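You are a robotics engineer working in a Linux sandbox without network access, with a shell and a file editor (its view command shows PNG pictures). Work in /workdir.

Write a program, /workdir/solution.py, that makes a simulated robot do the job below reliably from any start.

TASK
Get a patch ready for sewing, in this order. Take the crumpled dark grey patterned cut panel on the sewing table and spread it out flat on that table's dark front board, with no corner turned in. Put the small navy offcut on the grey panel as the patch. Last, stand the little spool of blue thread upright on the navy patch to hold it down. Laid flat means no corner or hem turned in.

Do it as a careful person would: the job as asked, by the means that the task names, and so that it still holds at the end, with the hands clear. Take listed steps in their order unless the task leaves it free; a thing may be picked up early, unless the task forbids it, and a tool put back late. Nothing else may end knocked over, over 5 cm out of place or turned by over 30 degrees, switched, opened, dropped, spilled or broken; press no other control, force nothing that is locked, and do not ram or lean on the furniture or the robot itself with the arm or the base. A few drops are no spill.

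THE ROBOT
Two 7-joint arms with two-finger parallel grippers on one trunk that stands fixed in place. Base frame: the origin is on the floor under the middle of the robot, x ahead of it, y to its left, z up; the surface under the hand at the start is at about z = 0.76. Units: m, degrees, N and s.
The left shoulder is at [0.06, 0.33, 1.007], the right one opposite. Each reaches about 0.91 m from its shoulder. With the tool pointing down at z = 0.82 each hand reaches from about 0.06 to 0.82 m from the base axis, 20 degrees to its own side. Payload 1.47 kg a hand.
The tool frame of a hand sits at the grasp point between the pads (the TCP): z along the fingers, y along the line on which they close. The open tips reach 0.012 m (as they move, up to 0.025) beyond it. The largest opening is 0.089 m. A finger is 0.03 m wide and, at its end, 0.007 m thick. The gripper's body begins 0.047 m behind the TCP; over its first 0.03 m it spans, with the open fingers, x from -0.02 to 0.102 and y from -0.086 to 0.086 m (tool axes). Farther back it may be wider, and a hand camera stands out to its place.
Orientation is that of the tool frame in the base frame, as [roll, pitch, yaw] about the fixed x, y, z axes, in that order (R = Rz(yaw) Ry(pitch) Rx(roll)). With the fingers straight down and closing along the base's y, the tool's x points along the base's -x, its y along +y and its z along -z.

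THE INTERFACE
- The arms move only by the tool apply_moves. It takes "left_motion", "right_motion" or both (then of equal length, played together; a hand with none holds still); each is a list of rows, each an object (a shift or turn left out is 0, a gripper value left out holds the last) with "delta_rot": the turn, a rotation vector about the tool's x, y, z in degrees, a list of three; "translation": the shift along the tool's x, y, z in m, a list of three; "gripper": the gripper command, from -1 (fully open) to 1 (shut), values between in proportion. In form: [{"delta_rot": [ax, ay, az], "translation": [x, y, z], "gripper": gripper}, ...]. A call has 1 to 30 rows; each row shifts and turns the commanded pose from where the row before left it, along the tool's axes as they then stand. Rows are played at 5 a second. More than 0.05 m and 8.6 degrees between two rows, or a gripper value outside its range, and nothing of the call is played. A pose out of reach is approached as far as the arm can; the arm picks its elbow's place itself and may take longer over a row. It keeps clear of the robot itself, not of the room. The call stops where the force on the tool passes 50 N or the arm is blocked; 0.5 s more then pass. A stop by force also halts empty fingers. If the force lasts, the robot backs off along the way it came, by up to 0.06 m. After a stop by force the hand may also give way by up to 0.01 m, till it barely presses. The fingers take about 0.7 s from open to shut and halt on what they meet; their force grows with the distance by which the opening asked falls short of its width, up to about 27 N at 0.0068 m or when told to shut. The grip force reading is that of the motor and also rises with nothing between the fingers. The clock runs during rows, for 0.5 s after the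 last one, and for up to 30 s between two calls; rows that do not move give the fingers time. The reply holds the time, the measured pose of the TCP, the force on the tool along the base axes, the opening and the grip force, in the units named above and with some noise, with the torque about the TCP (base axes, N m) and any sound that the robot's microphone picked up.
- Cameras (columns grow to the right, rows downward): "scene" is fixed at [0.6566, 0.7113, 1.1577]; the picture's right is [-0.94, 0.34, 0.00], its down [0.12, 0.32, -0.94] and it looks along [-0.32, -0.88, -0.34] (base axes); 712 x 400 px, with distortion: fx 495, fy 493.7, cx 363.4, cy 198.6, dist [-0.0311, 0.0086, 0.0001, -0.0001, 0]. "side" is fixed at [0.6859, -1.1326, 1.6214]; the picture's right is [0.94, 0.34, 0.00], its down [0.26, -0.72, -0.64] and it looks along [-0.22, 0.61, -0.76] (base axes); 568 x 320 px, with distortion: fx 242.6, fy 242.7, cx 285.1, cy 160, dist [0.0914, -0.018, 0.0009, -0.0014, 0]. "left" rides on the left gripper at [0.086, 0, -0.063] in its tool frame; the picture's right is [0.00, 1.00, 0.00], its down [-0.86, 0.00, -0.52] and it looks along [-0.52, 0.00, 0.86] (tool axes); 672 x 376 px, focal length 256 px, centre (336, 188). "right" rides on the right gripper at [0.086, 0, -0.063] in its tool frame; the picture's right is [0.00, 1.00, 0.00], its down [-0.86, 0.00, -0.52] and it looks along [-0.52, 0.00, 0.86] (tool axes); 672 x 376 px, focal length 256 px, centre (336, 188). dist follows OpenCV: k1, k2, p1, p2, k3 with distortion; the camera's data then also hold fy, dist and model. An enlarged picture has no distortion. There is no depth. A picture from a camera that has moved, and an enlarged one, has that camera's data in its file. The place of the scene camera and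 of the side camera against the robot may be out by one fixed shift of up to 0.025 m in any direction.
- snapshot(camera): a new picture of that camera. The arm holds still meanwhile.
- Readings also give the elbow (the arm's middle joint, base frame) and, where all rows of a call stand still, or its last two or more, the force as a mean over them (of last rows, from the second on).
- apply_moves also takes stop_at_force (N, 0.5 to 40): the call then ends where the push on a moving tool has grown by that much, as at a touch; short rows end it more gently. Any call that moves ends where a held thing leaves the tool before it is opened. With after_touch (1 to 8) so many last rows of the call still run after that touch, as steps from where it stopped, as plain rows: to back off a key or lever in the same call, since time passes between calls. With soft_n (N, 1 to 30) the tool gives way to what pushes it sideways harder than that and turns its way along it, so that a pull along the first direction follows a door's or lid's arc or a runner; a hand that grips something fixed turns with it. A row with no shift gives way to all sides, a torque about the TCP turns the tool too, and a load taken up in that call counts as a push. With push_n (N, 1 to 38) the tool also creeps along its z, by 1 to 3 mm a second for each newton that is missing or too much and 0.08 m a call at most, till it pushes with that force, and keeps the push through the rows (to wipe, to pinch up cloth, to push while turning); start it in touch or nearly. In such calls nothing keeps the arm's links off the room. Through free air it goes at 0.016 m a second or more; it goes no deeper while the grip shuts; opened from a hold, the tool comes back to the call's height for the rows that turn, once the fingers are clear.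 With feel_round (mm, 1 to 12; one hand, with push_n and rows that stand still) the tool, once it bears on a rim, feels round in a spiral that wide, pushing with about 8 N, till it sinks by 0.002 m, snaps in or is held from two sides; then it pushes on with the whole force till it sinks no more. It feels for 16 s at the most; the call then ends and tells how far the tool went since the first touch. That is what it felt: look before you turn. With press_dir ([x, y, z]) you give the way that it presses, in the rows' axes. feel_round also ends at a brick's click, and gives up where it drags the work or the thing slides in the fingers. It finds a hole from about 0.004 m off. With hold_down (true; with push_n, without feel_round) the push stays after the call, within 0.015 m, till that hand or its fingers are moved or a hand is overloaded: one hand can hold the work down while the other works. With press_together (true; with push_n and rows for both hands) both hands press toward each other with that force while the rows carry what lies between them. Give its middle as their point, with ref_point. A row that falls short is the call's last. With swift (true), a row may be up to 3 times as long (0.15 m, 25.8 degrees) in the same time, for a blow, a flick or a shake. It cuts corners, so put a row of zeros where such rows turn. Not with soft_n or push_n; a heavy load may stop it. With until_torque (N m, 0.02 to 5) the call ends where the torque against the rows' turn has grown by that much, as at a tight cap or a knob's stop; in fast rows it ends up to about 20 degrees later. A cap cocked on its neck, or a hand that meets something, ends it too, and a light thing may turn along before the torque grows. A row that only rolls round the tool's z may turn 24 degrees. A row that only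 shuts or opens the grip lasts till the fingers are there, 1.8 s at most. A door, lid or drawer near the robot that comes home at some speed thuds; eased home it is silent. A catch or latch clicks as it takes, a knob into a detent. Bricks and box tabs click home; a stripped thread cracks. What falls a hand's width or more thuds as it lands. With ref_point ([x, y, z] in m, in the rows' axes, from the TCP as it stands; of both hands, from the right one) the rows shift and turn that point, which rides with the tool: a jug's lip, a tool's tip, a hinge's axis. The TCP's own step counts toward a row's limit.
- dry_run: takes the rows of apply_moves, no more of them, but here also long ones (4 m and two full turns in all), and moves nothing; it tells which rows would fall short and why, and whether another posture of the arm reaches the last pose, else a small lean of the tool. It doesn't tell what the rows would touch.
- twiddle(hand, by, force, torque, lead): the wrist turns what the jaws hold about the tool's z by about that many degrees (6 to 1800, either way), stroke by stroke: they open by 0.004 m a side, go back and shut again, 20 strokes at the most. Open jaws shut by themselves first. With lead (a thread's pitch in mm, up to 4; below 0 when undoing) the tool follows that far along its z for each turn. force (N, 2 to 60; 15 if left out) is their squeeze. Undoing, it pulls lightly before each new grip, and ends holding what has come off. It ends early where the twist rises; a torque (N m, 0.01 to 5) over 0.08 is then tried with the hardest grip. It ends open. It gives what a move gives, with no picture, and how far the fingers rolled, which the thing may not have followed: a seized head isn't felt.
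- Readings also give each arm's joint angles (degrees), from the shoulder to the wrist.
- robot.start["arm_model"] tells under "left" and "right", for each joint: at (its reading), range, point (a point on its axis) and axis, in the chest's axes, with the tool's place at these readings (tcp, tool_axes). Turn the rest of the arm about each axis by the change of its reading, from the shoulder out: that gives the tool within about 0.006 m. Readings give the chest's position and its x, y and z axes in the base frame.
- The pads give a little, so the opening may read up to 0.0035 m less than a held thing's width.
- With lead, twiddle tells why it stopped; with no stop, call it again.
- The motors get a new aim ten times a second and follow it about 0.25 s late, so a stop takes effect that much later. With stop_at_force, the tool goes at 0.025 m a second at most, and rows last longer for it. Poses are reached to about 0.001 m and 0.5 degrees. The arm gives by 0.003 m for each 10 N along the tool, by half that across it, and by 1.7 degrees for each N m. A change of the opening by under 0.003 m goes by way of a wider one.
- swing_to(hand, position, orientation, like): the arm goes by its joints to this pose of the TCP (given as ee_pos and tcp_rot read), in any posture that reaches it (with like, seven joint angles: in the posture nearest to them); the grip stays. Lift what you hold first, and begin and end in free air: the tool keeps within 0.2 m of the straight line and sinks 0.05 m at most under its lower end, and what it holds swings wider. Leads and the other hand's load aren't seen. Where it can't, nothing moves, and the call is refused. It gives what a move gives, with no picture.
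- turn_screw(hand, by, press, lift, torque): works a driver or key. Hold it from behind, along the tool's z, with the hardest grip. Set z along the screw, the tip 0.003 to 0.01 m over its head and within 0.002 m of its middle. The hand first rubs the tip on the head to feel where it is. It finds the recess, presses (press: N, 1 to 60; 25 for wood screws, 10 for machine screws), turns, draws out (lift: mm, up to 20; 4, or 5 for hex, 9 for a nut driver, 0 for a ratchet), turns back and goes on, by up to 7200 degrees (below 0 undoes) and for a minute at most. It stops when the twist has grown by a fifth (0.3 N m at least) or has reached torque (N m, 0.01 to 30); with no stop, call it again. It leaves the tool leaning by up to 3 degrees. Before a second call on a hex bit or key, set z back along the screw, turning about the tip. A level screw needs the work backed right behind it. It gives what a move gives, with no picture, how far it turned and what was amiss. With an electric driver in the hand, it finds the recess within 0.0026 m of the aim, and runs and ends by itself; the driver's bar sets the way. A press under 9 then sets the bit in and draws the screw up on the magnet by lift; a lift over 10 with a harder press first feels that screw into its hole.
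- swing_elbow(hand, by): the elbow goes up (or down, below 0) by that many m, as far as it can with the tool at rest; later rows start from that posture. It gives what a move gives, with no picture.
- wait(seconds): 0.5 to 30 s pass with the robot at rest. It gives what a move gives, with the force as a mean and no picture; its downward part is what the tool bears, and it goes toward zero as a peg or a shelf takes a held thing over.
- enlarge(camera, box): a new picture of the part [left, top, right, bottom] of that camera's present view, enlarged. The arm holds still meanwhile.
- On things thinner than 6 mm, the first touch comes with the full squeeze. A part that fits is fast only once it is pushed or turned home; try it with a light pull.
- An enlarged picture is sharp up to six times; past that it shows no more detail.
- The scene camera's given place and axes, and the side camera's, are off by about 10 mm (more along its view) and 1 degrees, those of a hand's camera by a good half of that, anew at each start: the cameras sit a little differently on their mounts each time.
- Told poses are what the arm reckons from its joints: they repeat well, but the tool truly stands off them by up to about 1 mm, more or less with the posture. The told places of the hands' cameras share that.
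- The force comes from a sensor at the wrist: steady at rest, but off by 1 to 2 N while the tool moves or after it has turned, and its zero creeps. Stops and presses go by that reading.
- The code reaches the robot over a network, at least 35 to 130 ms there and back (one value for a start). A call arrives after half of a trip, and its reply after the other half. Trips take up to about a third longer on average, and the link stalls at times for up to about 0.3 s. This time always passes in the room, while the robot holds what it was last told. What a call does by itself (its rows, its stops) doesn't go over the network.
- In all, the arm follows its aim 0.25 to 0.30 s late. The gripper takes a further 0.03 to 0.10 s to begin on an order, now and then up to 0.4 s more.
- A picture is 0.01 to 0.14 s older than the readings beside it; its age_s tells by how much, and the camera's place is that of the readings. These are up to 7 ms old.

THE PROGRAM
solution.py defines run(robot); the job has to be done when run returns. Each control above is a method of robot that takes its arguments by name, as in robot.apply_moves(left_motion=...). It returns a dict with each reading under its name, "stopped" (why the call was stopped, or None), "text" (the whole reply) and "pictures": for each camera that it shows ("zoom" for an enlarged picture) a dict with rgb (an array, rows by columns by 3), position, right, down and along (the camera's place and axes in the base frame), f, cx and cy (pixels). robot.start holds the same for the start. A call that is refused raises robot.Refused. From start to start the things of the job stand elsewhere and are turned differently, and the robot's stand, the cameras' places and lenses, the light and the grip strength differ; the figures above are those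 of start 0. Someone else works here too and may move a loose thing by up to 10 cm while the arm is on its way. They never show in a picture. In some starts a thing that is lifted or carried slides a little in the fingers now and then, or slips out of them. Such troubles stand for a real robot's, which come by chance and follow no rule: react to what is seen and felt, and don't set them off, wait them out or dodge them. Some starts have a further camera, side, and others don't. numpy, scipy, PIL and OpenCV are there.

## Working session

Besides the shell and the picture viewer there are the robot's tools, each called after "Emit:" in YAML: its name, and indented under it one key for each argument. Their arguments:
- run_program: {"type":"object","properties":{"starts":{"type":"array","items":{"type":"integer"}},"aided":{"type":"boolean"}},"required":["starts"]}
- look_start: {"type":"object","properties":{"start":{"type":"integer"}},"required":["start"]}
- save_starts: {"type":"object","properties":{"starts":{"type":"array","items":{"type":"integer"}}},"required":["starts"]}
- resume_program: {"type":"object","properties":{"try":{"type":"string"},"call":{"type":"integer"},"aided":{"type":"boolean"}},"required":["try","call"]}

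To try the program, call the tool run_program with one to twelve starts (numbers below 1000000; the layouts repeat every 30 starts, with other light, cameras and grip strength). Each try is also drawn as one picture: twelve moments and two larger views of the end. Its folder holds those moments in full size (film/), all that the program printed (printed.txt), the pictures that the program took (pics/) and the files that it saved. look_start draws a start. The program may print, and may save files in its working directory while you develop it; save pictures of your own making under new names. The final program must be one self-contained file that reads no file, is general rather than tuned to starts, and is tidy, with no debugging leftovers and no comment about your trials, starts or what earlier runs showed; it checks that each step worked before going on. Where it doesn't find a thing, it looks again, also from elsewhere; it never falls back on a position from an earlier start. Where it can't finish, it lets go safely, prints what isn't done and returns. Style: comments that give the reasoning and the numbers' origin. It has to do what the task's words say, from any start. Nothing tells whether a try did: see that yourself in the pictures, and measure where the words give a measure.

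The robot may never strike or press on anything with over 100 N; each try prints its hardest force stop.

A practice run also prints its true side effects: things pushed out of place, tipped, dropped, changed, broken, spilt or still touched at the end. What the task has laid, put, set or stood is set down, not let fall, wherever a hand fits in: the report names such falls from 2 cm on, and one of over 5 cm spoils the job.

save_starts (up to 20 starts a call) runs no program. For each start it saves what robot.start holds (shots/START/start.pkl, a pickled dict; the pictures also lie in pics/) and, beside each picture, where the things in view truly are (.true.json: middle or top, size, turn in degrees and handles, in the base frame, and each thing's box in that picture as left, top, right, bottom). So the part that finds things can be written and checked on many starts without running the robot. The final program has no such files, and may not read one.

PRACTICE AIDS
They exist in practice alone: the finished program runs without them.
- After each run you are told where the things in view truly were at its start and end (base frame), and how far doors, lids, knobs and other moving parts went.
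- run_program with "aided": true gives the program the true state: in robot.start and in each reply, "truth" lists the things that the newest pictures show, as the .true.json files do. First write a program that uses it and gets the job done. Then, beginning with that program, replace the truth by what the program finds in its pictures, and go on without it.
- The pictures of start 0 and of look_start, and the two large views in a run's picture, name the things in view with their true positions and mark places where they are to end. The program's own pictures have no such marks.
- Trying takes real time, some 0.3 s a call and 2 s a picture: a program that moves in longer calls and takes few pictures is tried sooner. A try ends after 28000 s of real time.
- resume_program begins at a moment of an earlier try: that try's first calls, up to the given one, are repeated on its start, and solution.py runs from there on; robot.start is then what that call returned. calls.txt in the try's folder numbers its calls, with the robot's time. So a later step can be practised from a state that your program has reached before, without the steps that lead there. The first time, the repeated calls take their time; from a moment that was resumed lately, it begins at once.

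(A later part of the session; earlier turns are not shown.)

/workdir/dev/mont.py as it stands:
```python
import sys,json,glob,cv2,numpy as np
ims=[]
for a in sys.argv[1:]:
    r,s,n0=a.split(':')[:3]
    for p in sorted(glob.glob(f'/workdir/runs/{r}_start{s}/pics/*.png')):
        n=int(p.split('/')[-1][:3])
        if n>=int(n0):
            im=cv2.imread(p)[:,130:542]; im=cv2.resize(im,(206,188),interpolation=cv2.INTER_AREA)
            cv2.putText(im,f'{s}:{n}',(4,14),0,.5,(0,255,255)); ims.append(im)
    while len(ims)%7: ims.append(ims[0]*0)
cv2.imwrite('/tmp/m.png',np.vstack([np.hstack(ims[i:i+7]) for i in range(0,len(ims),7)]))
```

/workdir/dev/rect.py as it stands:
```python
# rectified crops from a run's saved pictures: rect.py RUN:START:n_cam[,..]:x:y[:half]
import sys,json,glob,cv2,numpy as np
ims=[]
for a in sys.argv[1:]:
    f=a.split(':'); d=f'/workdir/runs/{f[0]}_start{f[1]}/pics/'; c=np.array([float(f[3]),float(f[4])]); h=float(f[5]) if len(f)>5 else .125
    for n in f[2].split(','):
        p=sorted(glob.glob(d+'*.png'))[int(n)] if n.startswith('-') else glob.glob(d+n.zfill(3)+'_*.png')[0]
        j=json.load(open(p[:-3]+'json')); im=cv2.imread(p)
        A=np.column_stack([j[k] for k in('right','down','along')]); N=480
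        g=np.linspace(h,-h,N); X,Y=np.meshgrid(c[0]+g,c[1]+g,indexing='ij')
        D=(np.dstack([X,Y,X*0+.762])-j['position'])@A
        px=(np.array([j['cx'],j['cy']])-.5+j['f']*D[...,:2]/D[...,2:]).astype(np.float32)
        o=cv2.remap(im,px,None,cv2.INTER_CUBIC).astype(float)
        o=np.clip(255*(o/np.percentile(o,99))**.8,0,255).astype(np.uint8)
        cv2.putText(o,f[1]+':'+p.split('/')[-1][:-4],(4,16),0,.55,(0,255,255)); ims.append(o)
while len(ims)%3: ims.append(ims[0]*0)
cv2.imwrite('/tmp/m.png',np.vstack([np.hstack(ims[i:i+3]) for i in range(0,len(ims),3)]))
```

View /tmp/m.png

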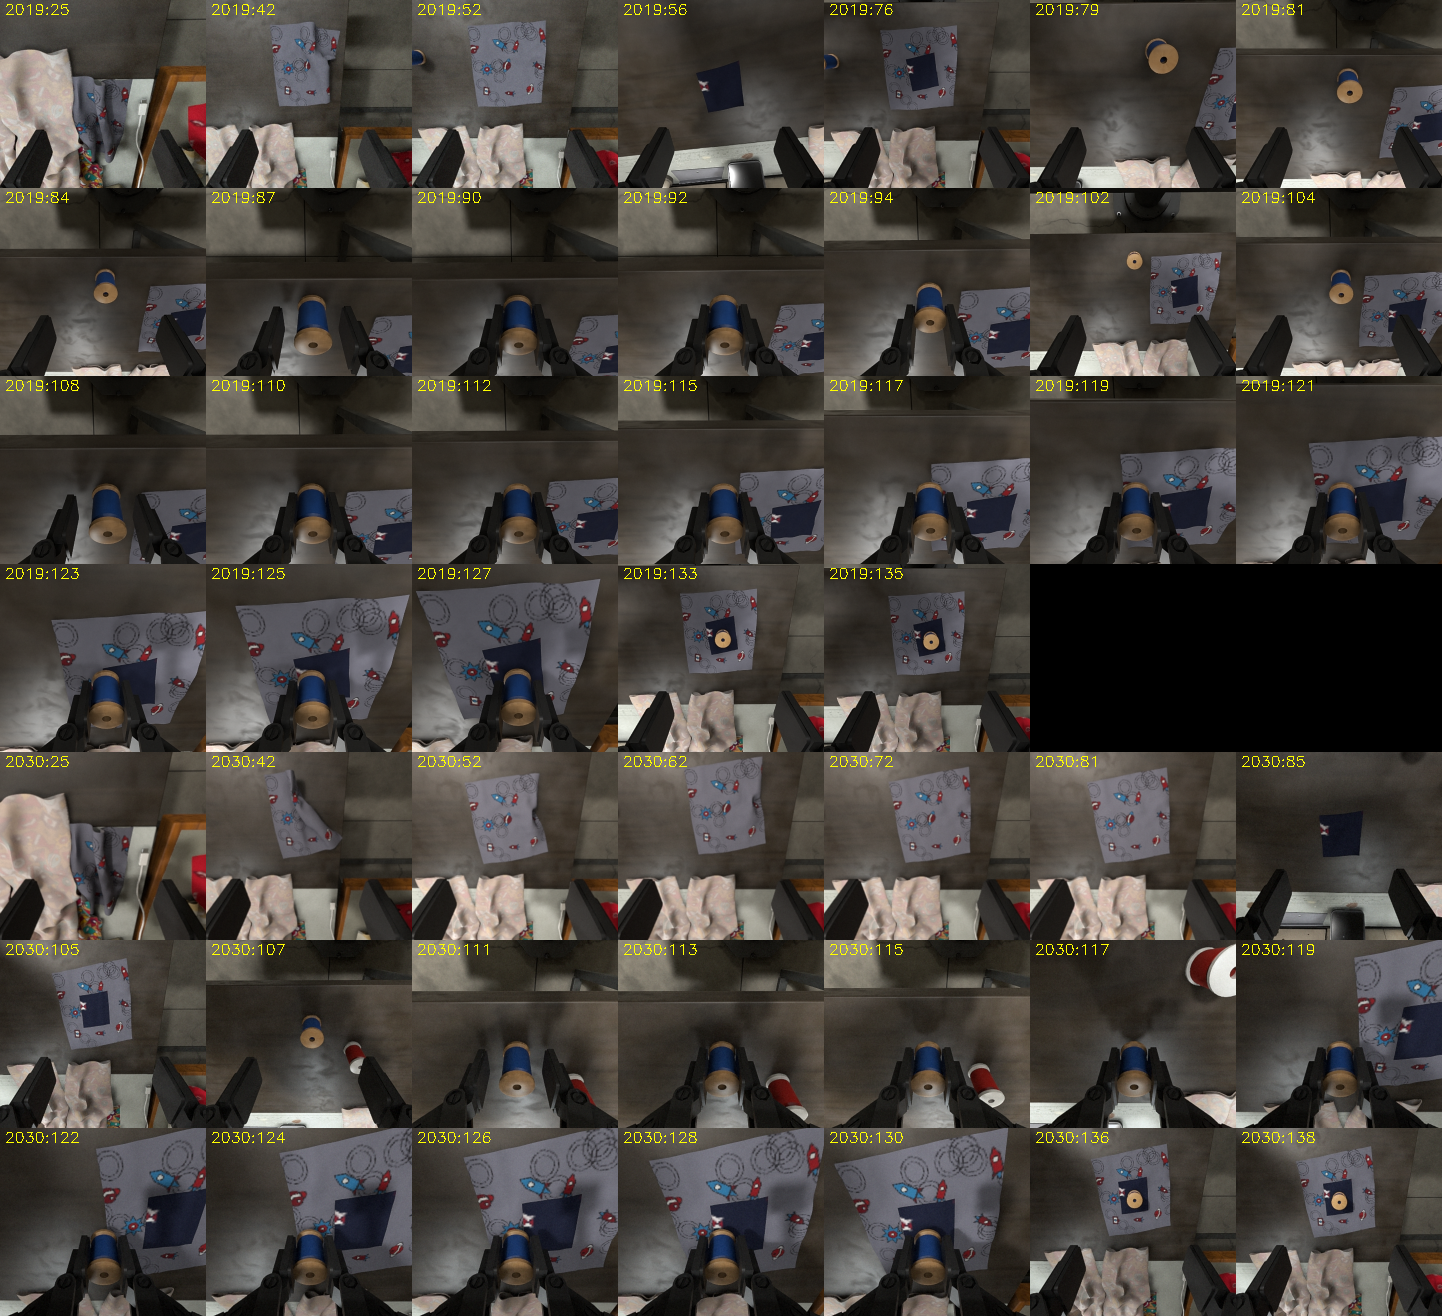

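Emit:
run_program:
  starts: [3001,3002,3004,3005,3006,3007,3008,3010,3012]

```text
start 3001: the program ran to its end; ended at 134 s after 92 calls; force stops 0; side effects: none; picture: runs/023_start3001/film.png
truly, at the start (base frame, m): grey cut panel middle [0.632, 0.131, 0.769], its own corners [[0.555, 0.182, 0.76], [0.55, 0.08, 0.76], [0.703, 0.084, 0.76], [0.715, 0.165, 0.761]], 59% lying open; dark front board top [0.405, -0.41, 0.76], turned -90.0 degrees; navy offcut middle [0.43, -0.292, 0.761], its own corners [[0.391, -0.264, 0.76], [0.399, -0.323, 0.761], [0.468, -0.321, 0.76], [0.46, -0.263, 0.767]], 100% lying open; thread spool middle [0.284, -0.229, 0.781], turned 150.0 degrees; left needle tension knob middle [0.658, -0.453, 1.031], turned to 90.0 degrees (shut 0.0, open 180.0); middle needle tension knob middle [0.658, -0.475, 0.979], turned to 90.0 degrees (shut 0.0, open 180.0); right needle tension knob middle [0.664, -0.495, 0.936], turned to 90.0 degrees (shut 0.0, open 180.0); oil filler lid middle [0.736, -0.335, 1.058], turned to -0.0 degrees (shut 0.0, open 110.0); spreader tension knob middle [0.663, -0.508, 0.889], turned to 90.0 degrees (shut 0.0, open 180.0); thread spool middle [0.324, -0.36, 0.781], turned -90.0 degrees; looper tension knob middle [0.654, -0.516, 0.851], turned to 90.0 degrees (shut 0.0, open 180.0); foot pressure knob middle [0.752, -0.199, 1.074], turned to 90.0 degrees (shut 0.0, open 180.0); phone middle [0.655, -0.274, 0.818], turned 90.0 degrees; looper cover door middle [0.676, -0.396, 0.812], turned to -0.0 degrees (shut 0.0, open 80.0); folded steel cover middle [0.643, -0.378, 0.764], turned -90.0 degrees; handwheel middle [0.756, -0.593, 0.975], turned to 0.0 degrees (shut 0.0, open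 360.0)
truly, at the end (base frame, m): grey cut panel middle [0.386, 0.07, 0.761], its own corners [[0.298, 0.141, 0.76], [0.306, -0.004, 0.762], [0.471, 0.0, 0.763], [0.463, 0.144, 0.76]], 100% lying open; dark front board top [0.405, -0.41, 0.76], turned -90.0 degrees; navy offcut middle [0.386, 0.072, 0.762], its own corners [[0.345, 0.097, 0.762], [0.356, 0.039, 0.764], [0.426, 0.047, 0.765], [0.414, 0.105, 0.762]], 100% lying open; thread spool middle [0.385, 0.071, 0.783], turned 151.0 degrees; phone connector middle [0.603, 0.201, 0.763], turned -89.0 degrees; pair of shorts middle [0.69, -0.014, 0.773], its own corners (two of the hem, then the upper outer ends) [[0.511, 0.099, 0.762], [0.525, -0.155, 0.763], [0.86, -0.078, 0.792], [0.862, 0.074, 0.778]], the middle of its top edge [0.857, -0.004, 0.768], 68% lying open; small printed cut panel middle [0.735, 0.059, 0.767], its own corners [[0.655, 0.129, 0.763], [0.652, 0.006, 0.76], [0.805, 0.014, 0.761], [0.808, 0.136, 0.774]], 64% lying open; large thread cone middle [0.737, 0.302, 1.004], turned -90.0 degrees; charging cable middle [0.759, 0.197, 0.796]; red cut panel middle [0.671, 0.396, 0.77], its own corners [[0.588, 0.44, 0.76], [0.602, 0.272, 0.76], [0.739, 0.361, 0.796], [0.751, 0.495, 0.76]], 54% lying open; narrow printed cut panel middle [0.781, -0.041, 0.77], its own corners [[0.703, 0.032, 0.769], [0.73, -0.112, 0.785], [0.855, -0.089, 0.791], [0.832, 0.017, 0.783]], 57% lying open; foot pressure knob middle [0.752, -0.199, 1.074], turned to 90.0 degrees (shut 0.0, open 180.0); phone middle [0.655, -0.274, 0.818], turned 90.0 degrees
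truly, parts that move: left needle tension knob turns from 0 (shut) to 180 (open) degrees: 90 at the start, 90 to 90 on the way, 90 at the end; middle needle tension knob turns from 0 (shut) to 180 (open) degrees: 90 at the start, 90 to 90 on the way, 90 at the end; right needle tension knob turns from 0 (shut) to 180 (open) degrees: 90 at the start, 90 to 90 on the way, 90 at the end; oil filler lid turns from 0 (shut) to 110 (open) degrees: -0 at the start, -0 to -0 on the way, -0 at the end; spreader tension knob turns from 0 (shut) to 180 (open) degrees: 90 at the start, 90 to 90 on the way, 90 at the end; looper tension knob turns from 0 (shut) to 180 (open) degrees: 90 at the start, 90 to 90 on the way, 90 at the end; foot pressure knob turns from 0 (shut) to 180 (open) degrees: 90 at the start, 90 to 90 on the way, 90 at the end; looper cover door turns from 0 (shut) to 80 (open) degrees: -0 at the start, -0 to -0 on the way, -0 at the end
Done: the panel lies flat on the board, the patch on it, and the spool stands on the patch.

start 3002: the program ran to its end; ended at 135 s after 90 calls; force stops 0; side effects: none; picture: runs/023_start3002/film.png
truly, at the start (base frame, m): grey cut panel middle [0.632, 0.081, 0.769], its own corners [[0.555, 0.132, 0.76], [0.55, 0.03, 0.76], [0.703, 0.034, 0.76], [0.715, 0.115, 0.761]], 59% lying open; dark front board top [0.405, -0.46, 0.76], turned -90.0 degrees; navy offcut middle [0.43, -0.342, 0.761], its own corners [[0.391, -0.314, 0.76], [0.399, -0.373, 0.761], [0.468, -0.371, 0.76], [0.46, -0.313, 0.767]], 100% lying open; thread spool middle [0.518, -0.39, 0.781], turned -134.0 degrees; thread spool middle [0.355, -0.353, 0.781], turned -90.0 degrees; left needle tension knob middle [0.658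, -0.503, 1.031], turned to 90.0 degrees (shut 0.0, open 180.0); middle needle tension knob middle [0.658, -0.525, 0.979], turned to 90.0 degrees (shut 0.0, open 180.0); right needle tension knob middle [0.664, -0.545, 0.936], turned to 90.0 degrees (shut 0.0, open 180.0); spreader tension knob middle [0.663, -0.558, 0.889], turned to 90.0 degrees (shut 0.0, open 180.0); looper tension knob middle [0.654, -0.565, 0.851], turned to 90.0 degrees (shut 0.0, open 180.0); looper cover door middle [0.676, -0.446, 0.812], turned to -0.0 degrees (shut 0.0, open 80.0); phone middle [0.655, -0.324, 0.818], turned 90.0 degrees; phone connector middle [0.603, 0.151, 0.763], turned -90.0 degrees; folded steel cover middle [0.643, -0.428, 0.764], turned -90.0 degrees; oil filler lid middle [0.736, -0.385, 1.058], turned to -0.0 degrees (shut 0.0, open 110.0); large thread cone middle [0.737, 0.252, 1.004], turned -90.0 degrees
truly, at the end (base frame, m): grey cut panel middle [0.389, 0.025, 0.761], its own corners [[0.291, 0.081, 0.761], [0.321, -0.062, 0.763], [0.484, -0.032, 0.763], [0.454, 0.11, 0.76]], 100% lying open; dark front board top [0.405, -0.46, 0.76], turned -90.0 degrees; navy offcut middle [0.394, 0.027, 0.762], its own corners [[0.356, 0.056, 0.762], [0.362, -0.003, 0.764], [0.431, -0.003, 0.762], [0.425, 0.056, 0.765]], 100% lying open; thread spool middle [0.396, 0.022, 0.783], turned -136.0 degrees; phone connector middle [0.603, 0.151, 0.763], turned -89.0 degrees; pair of shorts middle [0.69, -0.064, 0.773], its own corners (two of the hem, then the upper outer ends) [[0.512, 0.05, 0.762], [0.526, -0.205, 0.763], [0.86, -0.128, 0.792], [0.862, 0.024, 0.778]], the middle of its top edge [0.857, -0.054, 0.768], 68% lying open; small printed cut panel middle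 [0.735, 0.009, 0.767], its own corners [[0.655, 0.079, 0.763], [0.652, -0.044, 0.76], [0.805, -0.036, 0.761], [0.808, 0.086, 0.774]], 64% lying open; large thread cone middle [0.737, 0.252, 1.004], turned -90.0 degrees; charging cable middle [0.759, 0.147, 0.796]; red cut panel middle [0.671, 0.346, 0.77], its own corners [[0.587, 0.39, 0.76], [0.602, 0.222, 0.76], [0.739, 0.312, 0.796], [0.751, 0.445, 0.76]], 54% lying open; thread spool middle [0.355, -0.353, 0.781], turned -90.0 degrees; foot pressure knob middle [0.752, -0.249, 1.074], turned to 90.0 degrees (shut 0.0, open 180.0); presser foot middle [0.747, -0.251, 0.853], slid to -0.0 (shut 0.0, open 0.008); phone middle [0.655, -0.324, 0.818], turned 90.0 degrees
truly, parts that move: left needle tension knob turns from 0 (shut) to 180 (open) degrees: 90 at the start, 90 to 90 on the way, 90 at the end; middle needle tension knob turns from 0 (shut) to 180 (open) degrees: 90 at the start, 90 to 90 on the way, 90 at the end; right needle tension knob turns from 0 (shut) to 180 (open) degrees: 90 at the start, 90 to 90 on the way, 90 at the end; spreader tension knob turns from 0 (shut) to 180 (open) degrees: 90 at the start, 90 to 90 on the way, 90 at the end; looper tension knob turns from 0 (shut) to 180 (open) degrees: 90 at the start, 90 to 90 on the way, 90 at the end; looper cover door turns from 0 (shut) to 80 (open) degrees: -0 at the start, -0 to -0 on the way, -0 at the end; oil filler lid turns from 0 (shut) to 110 (open) degrees: -0 at the start, -0 to -0 on the way, -0 at the end; foot pressure knob turns from 0 (shut) to 180 (open) degrees: 90 at the start, 90 to 90 on the way, 90 at the end
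Done: the panel lies flat on the board, the patch on it, and the spool stands on the patch.

start 3004: the program ran to its end; ended at 129 s after 92 calls; force stops 0; side effects: none; picture: runs/023_start3004/film.png
truly, at the start (base frame, m): grey cut panel middle [0.582, 0.281, 0.769], its own corners [[0.505, 0.332, 0.76], [0.5, 0.23, 0.76], [0.653, 0.234, 0.76], [0.665, 0.315, 0.761]], 59% lying open; dark front board top [0.355, -0.26, 0.76], turned -90.0 degrees; navy offcut middle [0.38, -0.142, 0.761], its own corners [[0.341, -0.114, 0.76], [0.349, -0.173, 0.761], [0.418, -0.171, 0.76], [0.41, -0.113, 0.767]], 100% lying open; thread spool middle [0.492, -0.312, 0.781], turned 175.0 degrees; left needle tension knob middle [0.608, -0.303, 1.031], turned to 90.0 degrees (shut 0.0, open 180.0); middle needle tension knob middle [0.608, -0.325, 0.979], turned to 90.0 degrees (shut 0.0, open 180.0); right needle tension knob middle [0.614, -0.345, 0.936], turned to 90.0 degrees (shut 0.0, open 180.0); oil filler lid middle [0.686, -0.185, 1.058], turned to -0.0 degrees (shut 0.0, open 110.0); spreader tension knob middle [0.613, -0.358, 0.889], turned to 90.0 degrees (shut 0.0, open 180.0); looper tension knob middle [0.604, -0.365, 0.851], turned to 90.0 degrees (shut 0.0, open 180.0); foot pressure knob middle [0.702, -0.049, 1.074], turned to 90.0 degrees (shut 0.0, open 180.0); pair of shorts middle [0.64, 0.136, 0.773], its own corners (two of the hem, then the upper outer ends) [[0.463, 0.25, 0.762], [0.476, -0.005, 0.763], [0.81, 0.072, 0.792], [0.812, 0.224, 0.778]], the middle of its top edge [0.807, 0.146, 0.768], 67% lying open; thread spool middle [0.305, -0.381, 0.781], turned -90.0 degrees; phone middle [0.605, -0.124, 0.818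], turned 90.0 degrees; looper cover door middle [0.626, -0.246, 0.812], turned to -0.0 degrees (shut 0.0, open 80.0); needle bar middle [0.688, -0.052, 0.883], slid to 0.0 (shut 0.0, open 0.018)
truly, at the end (base frame, m): grey cut panel middle [0.337, 0.219, 0.761], its own corners [[0.25, 0.291, 0.76], [0.256, 0.146, 0.762], [0.422, 0.148, 0.763], [0.414, 0.292, 0.76]], 100% lying open; dark front board top [0.355, -0.26, 0.76], turned -90.0 degrees; navy offcut middle [0.34, 0.218, 0.762], its own corners [[0.3, 0.244, 0.764], [0.31, 0.186, 0.763], [0.379, 0.191, 0.763], [0.37, 0.25, 0.762]], 100% lying open; thread spool middle [0.339, 0.221, 0.783], turned 172.0 degrees; phone connector middle [0.553, 0.351, 0.763], turned -89.0 degrees; pair of shorts middle [0.64, 0.136, 0.773], its own corners (two of the hem, then the upper outer ends) [[0.461, 0.248, 0.762], [0.476, -0.005, 0.763], [0.81, 0.072, 0.792], [0.812, 0.224, 0.778]], the middle of its top edge [0.807, 0.146, 0.768], 68% lying open; large thread cone middle [0.687, 0.452, 1.004], turned -90.0 degrees; red cut panel middle [0.621, 0.546, 0.77], its own corners [[0.538, 0.59, 0.76], [0.552, 0.422, 0.76], [0.689, 0.512, 0.796], [0.701, 0.645, 0.76]], 54% lying open; small printed cut panel middle [0.685, 0.209, 0.767], its own corners [[0.605, 0.279, 0.762], [0.602, 0.156, 0.76], [0.755, 0.164, 0.761], [0.758, 0.286, 0.774]], 64% lying open; charging cable middle [0.709, 0.347, 0.796]; needle bar middle [0.688, -0.052, 0.883], slid to 0.0 (shut 0.0, open 0.018); narrow printed cut panel middle [0.731, 0.109, 0.77], its own corners [[0.653, 0.182, 0.769], [0.681, 0.038, 0.785], [0.805, 0.061, 0.791], [0.782, 0.167, 0.783]], 57% lying open; foot pressure knob middle [0.702, -0.049, 1.074], turned to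 90.0 degrees (shut 0.0, open 180.0); presser foot middle [0.697, -0.052, 0.853], slid to -0.0 (shut 0.0, open 0.008); mottled offcut middle [0.704, 0.462, 0.772], its own corners [[0.639, 0.495, 0.76], [0.637, 0.426, 0.766], [0.757, 0.426, 0.795], [0.759, 0.522, 0.762]], 54% lying open; phone middle [0.605, -0.124, 0.818], turned 90.0 degrees
truly, parts that move: left needle tension knob turns from 0 (shut) to 180 (open) degrees: 90 at the start, 90 to 90 on the way, 90 at the end; middle needle tension knob turns from 0 (shut) to 180 (open) degrees: 90 at the start, 90 to 90 on the way, 90 at the end; right needle tension knob turns from 0 (shut) to 180 (open) degrees: 90 at the start, 90 to 90 on the way, 90 at the end; oil filler lid turns from 0 (shut) to 110 (open) degrees: -0 at the start, -0 to -0 on the way, -0 at the end; spreader tension knob turns from 0 (shut) to 180 (open) degrees: 90 at the start, 90 to 90 on the way, 90 at the end; looper tension knob turns from 0 (shut) to 180 (open) degrees: 90 at the start, 90 to 90 on the way, 90 at the end; foot pressure knob turns from 0 (shut) to 180 (open) degrees: 90 at the start, 90 to 90 on the way, 90 at the end; looper cover door turns from 0 (shut) to 80 (open) degrees: -0 at the start, -0 to -0 on the way, -0 at the end
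Done: the panel lies flat on the board, the patch on it, and the spool stands on the patch.

start 3005: the program ran to its end; ended at 136 s after 92 calls; force stops 0; side effects: none; picture: runs/023_start3005/film.png
truly, at the start (base frame, m): grey cut panel middle [0.632, 0.131, 0.769], its own corners [[0.555, 0.182, 0.76], [0.55, 0.08, 0.76], [0.703, 0.084, 0.76], [0.715, 0.165, 0.761]], 59% lying open; dark front board top [0.405, -0.41, 0.76], turned -90.0 degrees; navy offcut middle [0.43, -0.292, 0.761], its own corners [[0.391, -0.264, 0.76], [0.399, -0.323, 0.761], [0.468, -0.321, 0.76], [0.46, -0.263, 0.767]], 100% lying open; thread spool middle [0.35, -0.331, 0.781], turned 94.0 degrees; left needle tension knob middle [0.658, -0.453, 1.031], turned to 90.0 degrees (shut 0.0, open 180.0); middle needle tension knob middle [0.658, -0.475, 0.979], turned to 90.0 degrees (shut 0.0, open 180.0); right needle tension knob middle [0.664, -0.495, 0.936], turned to 90.0 degrees (shut 0.0, open 180.0); thread spool middle [0.516, -0.36, 0.781], turned -90.0 degrees; spreader tension knob middle [0.663, -0.508, 0.889], turned to 90.0 degrees (shut 0.0, open 180.0); oil filler lid middle [0.736, -0.335, 1.058], turned to -0.0 degrees (shut 0.0, open 110.0); looper tension knob middle [0.654, -0.515, 0.851], turned to 90.0 degrees (shut 0.0, open 180.0); looper cover door middle [0.676, -0.396, 0.812], turned to -0.0 degrees (shut 0.0, open 80.0); phone middle [0.655, -0.274, 0.818], turned 90.0 degrees; folded steel cover middle [0.643, -0.378, 0.764], turned -90.0 degrees; foot pressure knob middle [0.752, -0.199, 1.074], turned to 90.0 degrees (shut 0.0, open 180.0); needle bar middle [0.738, -0.202, 0.883], slid to 0.0 (shut 0.0, open 0.018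)
truly, at the end (base frame, m): grey cut panel middle [0.395, 0.07, 0.761], its own corners [[0.305, 0.139, 0.76], [0.317, -0.006, 0.763], [0.482, 0.002, 0.763], [0.47, 0.146, 0.762]], 100% lying open; dark front board top [0.405, -0.41, 0.76], turned -90.0 degrees; navy offcut middle [0.398, 0.074, 0.762], its own corners [[0.355, 0.093, 0.762], [0.374, 0.037, 0.765], [0.441, 0.056, 0.761], [0.421, 0.112, 0.764]], 100% lying open; thread spool middle [0.398, 0.074, 0.783], turned 93.0 degrees; phone connector middle [0.603, 0.201, 0.763], turned -90.0 degrees; pair of shorts middle [0.69, -0.014, 0.773], its own corners (two of the hem, then the upper outer ends) [[0.511, 0.099, 0.762], [0.526, -0.155, 0.763], [0.86, -0.078, 0.792], [0.862, 0.074, 0.778]], the middle of its top edge [0.857, -0.004, 0.768], 68% lying open; small printed cut panel middle [0.735, 0.059, 0.767], its own corners [[0.655, 0.129, 0.763], [0.652, 0.006, 0.76], [0.805, 0.014, 0.761], [0.808, 0.136, 0.774]], 64% lying open; large thread cone middle [0.737, 0.302, 1.004], turned -90.0 degrees; charging cable middle [0.759, 0.197, 0.796]; red cut panel middle [0.671, 0.396, 0.77], its own corners [[0.587, 0.44, 0.76], [0.602, 0.272, 0.76], [0.739, 0.362, 0.796], [0.751, 0.495, 0.76]], 54% lying open; needle bar middle [0.738, -0.202, 0.883], slid to 0.0 (shut 0.0, open 0.018); narrow printed cut panel middle [0.781, -0.041, 0.77], its own corners [[0.703, 0.032, 0.769], [0.73, -0.112, 0.785], [0.855, -0.088, 0.791], [0.832, 0.018, 0.783]], 57% lying open; foot pressure knob middle [0.752, -0.199, 1.074], turned to 90.0 degrees (shut 0.0, open 180.0); presser foot middle [0.747, -0.201, 0.853], slid to -0.0 (shut 0.0, open 0.008); phone middle [0.655, -0.274, 0.818], turned 90.0 degrees
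truly, parts that move: left needle tension knob turns from 0 (shut) to 180 (open) degrees: 90 at the start, 90 to 90 on the way, 90 at the end; middle needle tension knob turns from 0 (shut) to 180 (open) degrees: 90 at the start, 90 to 90 on the way, 90 at the end; right needle tension knob turns from 0 (shut) to 180 (open) degrees: 90 at the start, 90 to 90 on the way, 90 at the end; spreader tension knob turns from 0 (shut) to 180 (open) degrees: 90 at the start, 90 to 90 on the way, 90 at the end; oil filler lid turns from 0 (shut) to 110 (open) degrees: -0 at the start, -0 to -0 on the way, -0 at the end; looper tension knob turns from 0 (shut) to 180 (open) degrees: 90 at the start, 90 to 90 on the way, 90 at the end; looper cover door turns from 0 (shut) to 80 (open) degrees: -0 at the start, -0 to -0 on the way, -0 at the end; foot pressure knob turns from 0 (shut) to 180 (open) degrees: 90 at the start, 90 to 90 on the way, 90 at the end
Done: the panel lies flat on the board, the patch on it, and the spool stands on the patch.

start 3006: the program ran to its end; ended at 147 s after 109 calls; force stops 0; side effects: none; picture: runs/023_start3006/film.png
truly, at the start (base frame, m): grey cut panel middle [0.682, 0.081, 0.769], its own corners [[0.605, 0.132, 0.76], [0.6, 0.03, 0.76], [0.753, 0.034, 0.76], [0.765, 0.115, 0.761]], 59% lying open; dark front board top [0.455, -0.46, 0.76], turned -90.0 degrees; navy offcut middle [0.48, -0.342, 0.761], its own corners [[0.441, -0.314, 0.76], [0.449, -0.373, 0.761], [0.518, -0.371, 0.76], [0.51, -0.313, 0.767]], 100% lying open; thread spool middle [0.405, -0.112, 0.781], turned -24.0 degrees; phone connector middle [0.653, 0.151, 0.763], turned -90.0 degrees; thread spool middle [0.405, -0.446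, 0.781], turned -90.0 degrees; left needle tension knob middle [0.708, -0.503, 1.031], turned to 90.0 degrees (shut 0.0, open 180.0); large thread cone middle [0.787, 0.252, 1.004], turned -90.0 degrees; oil filler lid middle [0.786, -0.385, 1.058], turned to -0.0 degrees (shut 0.0, open 110.0); middle needle tension knob middle [0.708, -0.525, 0.979], turned to 90.0 degrees (shut 0.0, open 180.0); phone middle [0.705, -0.324, 0.818], turned 90.0 degrees; foot pressure knob middle [0.802, -0.249, 1.074], turned to 90.0 degrees (shut 0.0, open 180.0); right needle tension knob middle [0.714, -0.545, 0.936], turned to 90.0 degrees (shut 0.0, open 180.0); pair of shorts middle [0.74, -0.064, 0.773], its own corners (two of the hem, then the upper outer ends) [[0.563, 0.05, 0.762], [0.575, -0.205, 0.763], [0.91, -0.128, 0.792], [0.912, 0.024, 0.778]], the middle of its top edge [0.907, -0.054, 0.768], 67% lying open; charging cable middle [0.808, 0.15, 0.799]; needle bar middle [0.788, -0.252, 0.883], slid to 0.0 (shut 0.0, open 0.018)
truly, at the end (base frame, m): grey cut panel middle [0.439, 0.015, 0.761], its own corners [[0.342, 0.073, 0.76], [0.37, -0.07, 0.762], [0.533, -0.042, 0.763], [0.505, 0.099, 0.76]], 100% lying open; dark front board top [0.455, -0.46, 0.76], turned -90.0 degrees; navy offcut middle [0.44, 0.019, 0.762], its own corners [[0.4, 0.044, 0.762], [0.412, -0.015, 0.763], [0.481, -0.005, 0.761], [0.468, 0.053, 0.763]], 100% lying open; thread spool middle [0.44, 0.019, 0.783], turned -27.0 degrees; phone connector middle [0.653, 0.151, 0.763], turned -89.0 degrees; pair of shorts middle [0.74, -0.064, 0.773], its own corners (two of the hem, then the upper outer ends) [[0.562, 0.049, 0.762], [0.575, -0.205, 0.763], [0.91, -0.128, 0.792], [0.912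, 0.024, 0.778]], the middle of its top edge [0.907, -0.054, 0.768], 68% lying open; small printed cut panel middle [0.785, 0.009, 0.767], its own corners [[0.705, 0.079, 0.763], [0.702, -0.044, 0.76], [0.855, -0.036, 0.761], [0.859, 0.086, 0.774]], 64% lying open; large thread cone middle [0.787, 0.252, 1.004], turned -90.0 degrees; charging cable middle [0.809, 0.147, 0.796]; needle bar middle [0.788, -0.252, 0.883], slid to 0.0 (shut 0.0, open 0.018); foot pressure knob middle [0.802, -0.249, 1.074], turned to 90.0 degrees (shut 0.0, open 180.0); presser foot middle [0.797, -0.252, 0.853], slid to -0.0 (shut 0.0, open 0.008); phone middle [0.705, -0.324, 0.818], turned 90.0 degrees
truly, parts that move: left needle tension knob turns from 0 (shut) to 180 (open) degrees: 90 at the start, 90 to 90 on the way, 90 at the end; oil filler lid turns from 0 (shut) to 110 (open) degrees: -0 at the start, -0 to -0 on the way, -0 at the end; middle needle tension knob turns from 0 (shut) to 180 (open) degrees: 90 at the start, 90 to 90 on the way, 90 at the end; foot pressure knob turns from 0 (shut) to 180 (open) degrees: 90 at the start, 90 to 90 on the way, 90 at the end; right needle tension knob turns from 0 (shut) to 180 (open) degrees: 90 at the start, 90 to 90 on the way, 90 at the end; needle bar slides from 0 (shut) to 18 (open) mm: 0 at the start, 0 to 0 on the way, 0 at the end; looper cover door turns from 0 (shut) to 80 (open) degrees: -0 at the start, -0 to -0 on the way, -0 at the end; spreader tension knob turns from 0 (shut) to 180 (open) degrees: 90 at the start, 90 to 90 on the way, 90 at the end
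Done: the panel lies flat on the board, the patch on it, and the spool stands on the patch.

start 3007: the program ran to its end; ended at 132 s after 94 calls; force stops 0; side effects: none; picture: runs/023_start3007/film.png
truly, at the start (base frame, m): grey cut panel middle [0.632, 0.131, 0.769], its own corners [[0.555, 0.182, 0.76], [0.55, 0.08, 0.76], [0.703, 0.084, 0.76], [0.715, 0.165, 0.761]], 59% lying open; dark front board top [0.405, -0.41, 0.76], turned -90.0 degrees; navy offcut middle [0.43, -0.292, 0.761], its own corners [[0.391, -0.264, 0.76], [0.399, -0.323, 0.761], [0.468, -0.321, 0.76], [0.46, -0.263, 0.767]], 100% lying open; thread spool middle [0.279, -0.098, 0.781], turned 59.0 degrees; left needle tension knob middle [0.658, -0.453, 1.031], turned to 90.0 degrees (shut 0.0, open 180.0); middle needle tension knob middle [0.658, -0.475, 0.979], turned to 90.0 degrees (shut 0.0, open 180.0); right needle tension knob middle [0.664, -0.495, 0.936], turned to 90.0 degrees (shut 0.0, open 180.0); oil filler lid middle [0.736, -0.335, 1.058], turned to -0.0 degrees (shut 0.0, open 110.0); phone connector middle [0.603, 0.201, 0.763], turned -90.0 degrees; spreader tension knob middle [0.663, -0.508, 0.889], turned to 90.0 degrees (shut 0.0, open 180.0); pair of shorts middle [0.69, -0.014, 0.773], its own corners (two of the hem, then the upper outer ends) [[0.513, 0.1, 0.762], [0.526, -0.155, 0.763], [0.86, -0.078, 0.792], [0.862, 0.074, 0.778]], the middle of its top edge [0.857, -0.004, 0.768], 67% lying open; thread spool middle [0.355, -0.202, 0.781], turned -90.0 degrees; looper tension knob middle [0.654, -0.515, 0.851], turned to 90.0 degrees (shut 0.0, open 180.0); phone middle [0.655, -0.274, 0.818], turned 90.0 degrees; small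 printed cut panel middle [0.735, 0.058, 0.768], its own corners [[0.666, 0.112, 0.791], [0.652, 0.006, 0.76], [0.805, 0.014, 0.761], [0.806, 0.137, 0.773]], 60% lying open; foot pressure knob middle [0.752, -0.199, 1.074], turned to 90.0 degrees (shut 0.0, open 180.0)
truly, at the end (base frame, m): grey cut panel middle [0.388, 0.064, 0.761], its own corners [[0.294, 0.127, 0.76], [0.315, -0.018, 0.762], [0.48, 0.001, 0.763], [0.458, 0.144, 0.76]], 100% lying open; dark front board top [0.405, -0.41, 0.76], turned -90.0 degrees; navy offcut middle [0.39, 0.065, 0.762], its own corners [[0.352, 0.094, 0.762], [0.359, 0.035, 0.765], [0.428, 0.037, 0.764], [0.422, 0.096, 0.762]], 100% lying open; thread spool middle [0.391, 0.064, 0.783], turned 62.0 degrees; phone connector middle [0.603, 0.201, 0.763], turned -89.0 degrees; thread spool middle [0.355, -0.202, 0.781], turned -90.0 degrees; pair of shorts middle [0.69, -0.014, 0.773], its own corners (two of the hem, then the upper outer ends) [[0.512, 0.099, 0.762], [0.526, -0.155, 0.763], [0.86, -0.078, 0.792], [0.862, 0.074, 0.778]], the middle of its top edge [0.857, -0.004, 0.768], 68% lying open; small printed cut panel middle [0.735, 0.059, 0.767], its own corners [[0.655, 0.129, 0.763], [0.652, 0.006, 0.76], [0.805, 0.014, 0.761], [0.808, 0.136, 0.773]], 64% lying open; large thread cone middle [0.737, 0.302, 1.004], turned -90.0 degrees; charging cable middle [0.759, 0.197, 0.796]; red cut panel middle [0.671, 0.396, 0.77], its own corners [[0.587, 0.44, 0.76], [0.602, 0.272, 0.76], [0.739, 0.362, 0.796], [0.751, 0.495, 0.76]], 54% lying open; needle bar middle [0.738, -0.202, 0.883], slid to 0.0 (shut 0.0, open 0.018); narrow printed cut panel middle [0.781, -0.041, 0.77], its own corners [[0.703, 0.032, 0.769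], [0.73, -0.112, 0.785], [0.855, -0.088, 0.791], [0.832, 0.018, 0.783]], 57% lying open; foot pressure knob middle [0.752, -0.199, 1.074], turned to 90.0 degrees (shut 0.0, open 180.0); presser foot middle [0.747, -0.201, 0.853], slid to -0.0 (shut 0.0, open 0.008); phone middle [0.655, -0.274, 0.818], turned 90.0 degrees
truly, parts that move: left needle tension knob turns from 0 (shut) to 180 (open) degrees: 90 at the start, 90 to 90 on the way, 90 at the end; middle needle tension knob turns from 0 (shut) to 180 (open) degrees: 90 at the start, 90 to 90 on the way, 90 at the end; right needle tension knob turns from 0 (shut) to 180 (open) degrees: 90 at the start, 90 to 90 on the way, 90 at the end; oil filler lid turns from 0 (shut) to 110 (open) degrees: -0 at the start, -0 to -0 on the way, -0 at the end; spreader tension knob turns from 0 (shut) to 180 (open) degrees: 90 at the start, 90 to 90 on the way, 90 at the end; looper tension knob turns from 0 (shut) to 180 (open) degrees: 90 at the start, 90 to 90 on the way, 90 at the end; foot pressure knob turns from 0 (shut) to 180 (open) degrees: 90 at the start, 90 to 90 on the way, 90 at the end; looper cover door turns from 0 (shut) to 80 (open) degrees: -0 at the start, -0 to -0 on the way, -0 at the end
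Done: the panel lies flat on the board, the patch on it, and the spool stands on the patch.

start 3008: the program ran to its end; ended at 145 s after 99 calls; force stops 0; side effects: none; picture: runs/023_start3008/film.png
truly, at the start (base frame, m): grey cut panel middle [0.632, 0.131, 0.769], its own corners [[0.555, 0.182, 0.76], [0.55, 0.08, 0.76], [0.703, 0.084, 0.76], [0.715, 0.165, 0.761]], 59% lying open; dark front board top [0.405, -0.41, 0.76], turned -90.0 degrees; navy offcut middle [0.43, -0.292, 0.761], its own corners [[0.391, -0.264, 0.76], [0.399, -0.323, 0.761], [0.468, -0.321, 0.76], [0.46, -0.263, 0.767]], 100% lying open; thread spool middle [0.34, -0.117, 0.781], turned -11.0 degrees; left needle tension knob middle [0.658, -0.453, 1.031], turned to 90.0 degrees (shut 0.0, open 180.0); thread spool middle [0.355, -0.174, 0.781], turned -90.0 degrees; middle needle tension knob middle [0.658, -0.475, 0.979], turned to 90.0 degrees (shut 0.0, open 180.0); oil filler lid middle [0.736, -0.335, 1.058], turned to -0.0 degrees (shut 0.0, open 110.0); right needle tension knob middle [0.664, -0.495, 0.936], turned to 90.0 degrees (shut 0.0, open 180.0); phone middle [0.655, -0.274, 0.818], turned 90.0 degrees; foot pressure knob middle [0.752, -0.199, 1.074], turned to 90.0 degrees (shut 0.0, open 180.0); spreader tension knob middle [0.663, -0.508, 0.889], turned to 90.0 degrees (shut 0.0, open 180.0); looper cover door middle [0.676, -0.396, 0.812], turned to -0.0 degrees (shut 0.0, open 80.0); needle bar middle [0.738, -0.202, 0.883], slid to 0.0 (shut 0.0, open 0.018); looper tension knob middle [0.654, -0.516, 0.851], turned to 90.0 degrees (shut 0.0, open 180.0); folded steel cover middle [0.643, -0.378, 0.764], turned -90.0 degrees
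truly, at the end (base frame, m): grey cut panel middle [0.375, 0.076, 0.761], its own corners [[0.284, 0.143, 0.76], [0.299, -0.002, 0.762], [0.464, 0.01, 0.763], [0.448, 0.153, 0.761]], 100% lying open; dark front board top [0.405, -0.41, 0.76], turned -90.0 degrees; navy offcut middle [0.376, 0.077, 0.762], its own corners [[0.335, 0.101, 0.764], [0.348, 0.043, 0.763], [0.417, 0.054, 0.761], [0.403, 0.112, 0.763]], 100% lying open; thread spool middle [0.376, 0.077, 0.783], turned -11.0 degrees; phone connector middle [0.603, 0.201, 0.763], turned -89.0 degrees; thread spool middle [0.355, -0.174, 0.781], turned -90.0 degrees; pair of shorts middle [0.69, -0.014, 0.773], its own corners (two of the hem, then the upper outer ends) [[0.512, 0.099, 0.762], [0.525, -0.155, 0.763], [0.86, -0.078, 0.792], [0.862, 0.074, 0.778]], the middle of its top edge [0.857, -0.004, 0.768], 68% lying open; small printed cut panel middle [0.735, 0.059, 0.767], its own corners [[0.655, 0.129, 0.763], [0.652, 0.006, 0.76], [0.805, 0.014, 0.761], [0.808, 0.136, 0.774]], 64% lying open; large thread cone middle [0.737, 0.302, 1.004], turned -90.0 degrees; red cut panel middle [0.671, 0.396, 0.77], its own corners [[0.588, 0.44, 0.76], [0.602, 0.272, 0.76], [0.739, 0.361, 0.796], [0.751, 0.495, 0.76]], 54% lying open; charging cable middle [0.759, 0.197, 0.796]
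truly, parts that move: left needle tension knob turns from 0 (shut) to 180 (open) degrees: 90 at the start, 90 to 90 on the way, 90 at the end; middle needle tension knob turns from 0 (shut) to 180 (open) degrees: 90 at the start, 90 to 90 on the way, 90 at the end; oil filler lid turns from 0 (shut) to 110 (open) degrees: -0 at the start, -0 to -0 on the way, -0 at the end; right needle tension knob turns from 0 (shut) to 180 (open) degrees: 90 at the start, 90 to 90 on the way, 90 at the end; foot pressure knob turns from 0 (shut) to 180 (open) degrees: 90 at the start, 90 to 90 on the way, 90 at the end; spreader tension knob turns from 0 (shut) to 180 (open) degrees: 90 at the start, 90 to 90 on the way, 90 at the end; looper cover door turns from 0 (shut) to 80 (open) degrees: -0 at the start, -0 to -0 on the way, -0 at the end; needle bar slides from 0 (shut) to 18 (open) mm: 0 at the start, 0 to 0 on the way, 0 at the end
Done: the panel lies flat on the board, the patch on it, and the spool stands on the patch.

start 3010: the program ran to its end; ended at 181 s after 124 calls; force stops 0; side effects: none; picture: runs/023_start3010/film.png
truly, at the start (base frame, m): grey cut panel middle [0.632, 0.131, 0.769], its own corners [[0.555, 0.182, 0.76], [0.55, 0.08, 0.76], [0.703, 0.084, 0.76], [0.715, 0.165, 0.761]], 59% lying open; dark front board top [0.405, -0.41, 0.76], turned -90.0 degrees; navy offcut middle [0.43, -0.292, 0.761], its own corners [[0.391, -0.264, 0.76], [0.399, -0.323, 0.761], [0.468, -0.321, 0.76], [0.46, -0.263, 0.767]], 100% lying open; thread spool middle [0.333, 0.031, 0.781], turned 34.0 degrees; left needle tension knob middle [0.658, -0.453, 1.031], turned to 90.0 degrees (shut 0.0, open 180.0); thread spool middle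 [0.355, -0.25, 0.781], turned -90.0 degrees; middle needle tension knob middle [0.658, -0.475, 0.979], turned to 90.0 degrees (shut 0.0, open 180.0); right needle tension knob middle [0.664, -0.495, 0.936], turned to 90.0 degrees (shut 0.0, open 180.0); oil filler lid middle [0.736, -0.335, 1.058], turned to -0.0 degrees (shut 0.0, open 110.0); phone middle [0.655, -0.274, 0.818], turned 90.0 degrees; spreader tension knob middle [0.663, -0.508, 0.889], turned to 90.0 degrees (shut 0.0, open 180.0); looper cover door middle [0.676, -0.396, 0.812], turned to -0.0 degrees (shut 0.0, open 80.0); foot pressure knob middle [0.752, -0.199, 1.074], turned to 90.0 degrees (shut 0.0, open 180.0); looper tension knob middle [0.654, -0.516, 0.851], turned to 90.0 degrees (shut 0.0, open 180.0); folded steel cover middle [0.643, -0.378, 0.764], turned -90.0 degrees; needle bar middle [0.738, -0.202, 0.883], slid to 0.0 (shut 0.0, open 0.018)
truly, at the end (base frame, m): grey cut panel middle [0.383, 0.068, 0.761], its own corners [[0.291, 0.133, 0.761], [0.308, -0.012, 0.763], [0.472, 0.003, 0.763], [0.456, 0.146, 0.76]], 100% lying open; dark front board top [0.405, -0.41, 0.76], turned -90.0 degrees; navy offcut middle [0.385, 0.067, 0.762], its own corners [[0.34, 0.085, 0.763], [0.361, 0.03, 0.763], [0.428, 0.049, 0.762], [0.405, 0.1, 0.767]], 100% lying open; thread spool middle [0.384, 0.067, 0.783], turned 34.0 degrees; phone connector middle [0.603, 0.201, 0.763], turned -89.0 degrees; pair of shorts middle [0.69, -0.014, 0.773], its own corners (two of the hem, then the upper outer ends) [[0.512, 0.099, 0.762], [0.525, -0.155, 0.763], [0.86, -0.078, 0.792], [0.862, 0.074, 0.778]], the middle of its top edge [0.857, -0.004, 0.768], 68% lying open; thread spool middle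 [0.355, -0.25, 0.781], turned -90.0 degrees; small printed cut panel middle [0.735, 0.059, 0.767], its own corners [[0.655, 0.129, 0.763], [0.652, 0.006, 0.76], [0.805, 0.014, 0.761], [0.808, 0.136, 0.774]], 64% lying open; large thread cone middle [0.737, 0.302, 1.004], turned -90.0 degrees; charging cable middle [0.759, 0.197, 0.796]; red cut panel middle [0.671, 0.396, 0.77], its own corners [[0.588, 0.44, 0.76], [0.602, 0.272, 0.76], [0.739, 0.361, 0.796], [0.751, 0.495, 0.76]], 54% lying open; needle bar middle [0.738, -0.202, 0.883], slid to 0.0 (shut 0.0, open 0.018); foot pressure knob middle [0.752, -0.199, 1.074], turned to 90.0 degrees (shut 0.0, open 180.0); presser foot middle [0.747, -0.202, 0.853], slid to -0.0 (shut 0.0, open 0.008); phone middle [0.655, -0.274, 0.818], turned 90.0 degrees
truly, parts that move: left needle tension knob turns from 0 (shut) to 180 (open) degrees: 90 at the start, 90 to 90 on the way, 90 at the end; middle needle tension knob turns from 0 (shut) to 180 (open) degrees: 90 at the start, 90 to 90 on the way, 90 at the end; right needle tension knob turns from 0 (shut) to 180 (open) degrees: 90 at the start, 90 to 90 on the way, 90 at the end; oil filler lid turns from 0 (shut) to 110 (open) degrees: -0 at the start, -0 to -0 on the way, -0 at the end; spreader tension knob turns from 0 (shut) to 180 (open) degrees: 90 at the start, 90 to 90 on the way, 90 at the end; looper cover door turns from 0 (shut) to 80 (open) degrees: -0 at the start, -0 to -0 on the way, -0 at the end; foot pressure knob turns from 0 (shut) to 180 (open) degrees: 90 at the start, 90 to 90 on the way, 90 at the end; looper tension knob turns from 0 (shut) to 180 (open) degrees: 90 at the start, 90 to 90 on the way, 90 at the end
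Done: the panel lies flat on the board, the patch on it, and the spool stands on the patch.

start 3012: the program ran to its end; ended at 132 s after 94 calls; force stops 0; side effects: none; picture: runs/023_start3012/film.png
truly, at the start (base frame, m): grey cut panel middle [0.632, 0.181, 0.769], its own corners [[0.555, 0.232, 0.76], [0.55, 0.13, 0.76], [0.703, 0.134, 0.76], [0.715, 0.215, 0.761]], 59% lying open; dark front board top [0.405, -0.36, 0.76], turned -90.0 degrees; navy offcut middle [0.43, -0.242, 0.761], its own corners [[0.391, -0.214, 0.76], [0.399, -0.273, 0.761], [0.468, -0.271, 0.76], [0.46, -0.213, 0.767]], 100% lying open; thread spool middle [0.295, -0.014, 0.781], turned 95.0 degrees; left needle tension knob middle [0.658, -0.403, 1.031], turned to 90.0 degrees (shut 0.0, open 180.0); thread spool middle [0.355, -0.16, 0.781], turned -90.0 degrees; middle needle tension knob middle [0.658, -0.425, 0.979], turned to 90.0 degrees (shut 0.0, open 180.0); phone connector middle [0.603, 0.251, 0.763], turned -90.0 degrees; oil filler lid middle [0.736, -0.285, 1.058], turned to -0.0 degrees (shut 0.0, open 110.0); right needle tension knob middle [0.664, -0.445, 0.936], turned to 90.0 degrees (shut 0.0, open 180.0); large thread cone middle [0.737, 0.352, 1.004], turned -90.0 degrees; pair of shorts middle [0.69, 0.036, 0.773], its own corners (two of the hem, then the upper outer ends) [[0.513, 0.15, 0.762], [0.526, -0.105, 0.763], [0.86, -0.028, 0.792], [0.862, 0.124, 0.778]], the middle of its top edge [0.857, 0.046, 0.768], 67% lying open; phone middle [0.655, -0.224, 0.818], turned 90.0 degrees; small printed cut panel middle [0.735, 0.107, 0.768], its own corners [[0.666, 0.161, 0.791], [0.652, 0.056, 0.76], [0.805, 0.064, 0.761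], [0.806, 0.187, 0.773]], 60% lying open; spreader tension knob middle [0.663, -0.458, 0.889], turned to 90.0 degrees (shut 0.0, open 180.0); charging cable middle [0.758, 0.25, 0.799]
truly, at the end (base frame, m): grey cut panel middle [0.382, 0.123, 0.761], its own corners [[0.294, 0.195, 0.76], [0.301, 0.05, 0.763], [0.467, 0.052, 0.763], [0.459, 0.196, 0.76]], 99% lying open; dark front board top [0.405, -0.36, 0.76], turned -90.0 degrees; navy offcut middle [0.384, 0.122, 0.762], its own corners [[0.344, 0.149, 0.763], [0.353, 0.091, 0.762], [0.423, 0.095, 0.761], [0.414, 0.154, 0.762]], 100% lying open; thread spool middle [0.383, 0.122, 0.783], turned 92.0 degrees; phone connector middle [0.603, 0.251, 0.763], turned -89.0 degrees; thread spool middle [0.355, -0.16, 0.781], turned -90.0 degrees; pair of shorts middle [0.69, 0.036, 0.773], its own corners (two of the hem, then the upper outer ends) [[0.511, 0.149, 0.762], [0.526, -0.105, 0.763], [0.86, -0.028, 0.792], [0.862, 0.124, 0.778]], the middle of its top edge [0.857, 0.046, 0.768], 68% lying open; small printed cut panel middle [0.735, 0.109, 0.767], its own corners [[0.655, 0.179, 0.763], [0.652, 0.056, 0.76], [0.805, 0.064, 0.761], [0.809, 0.186, 0.774]], 64% lying open; large thread cone middle [0.737, 0.352, 1.004], turned -90.0 degrees; charging cable middle [0.759, 0.247, 0.796]; red cut panel middle [0.671, 0.446, 0.77], its own corners [[0.588, 0.49, 0.76], [0.602, 0.322, 0.76], [0.739, 0.411, 0.796], [0.751, 0.545, 0.76]], 54% lying open; needle bar middle [0.738, -0.152, 0.883], slid to 0.0 (shut 0.0, open 0.018)
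truly, parts that move: left needle tension knob turns from 0 (shut) to 180 (open) degrees: 90 at the start, 90 to 90 on the way, 90 at the end; middle needle tension knob turns from 0 (shut) to 180 (open) degrees: 90 at the start, 90 to 90 on the way, 90 at the end; oil filler lid turns from 0 (shut) to 110 (open) degrees: -0 at the start, -0 to -0 on the way, -0 at the end; right needle tension knob turns from 0 (shut) to 180 (open) degrees: 90 at the start, 90 to 90 on the way, 90 at the end; spreader tension knob turns from 0 (shut) to 180 (open) degrees: 90 at the start, 90 to 90 on the way, 90 at the end; looper tension knob turns from 0 (shut) to 180 (open) degrees: 90 at the start, 90 to 90 on the way, 90 at the end; looper cover door turns from 0 (shut) to 80 (open) degrees: -0 at the start, -0 to -0 on the way, -0 at the end; needle bar slides from 0 (shut) to 18 (open) mm: 0 at the start, 0 to 0 on the way, 0 at the end
Done: the panel lies flat on the board, the patch on it, and the spool stands on the patch.
```

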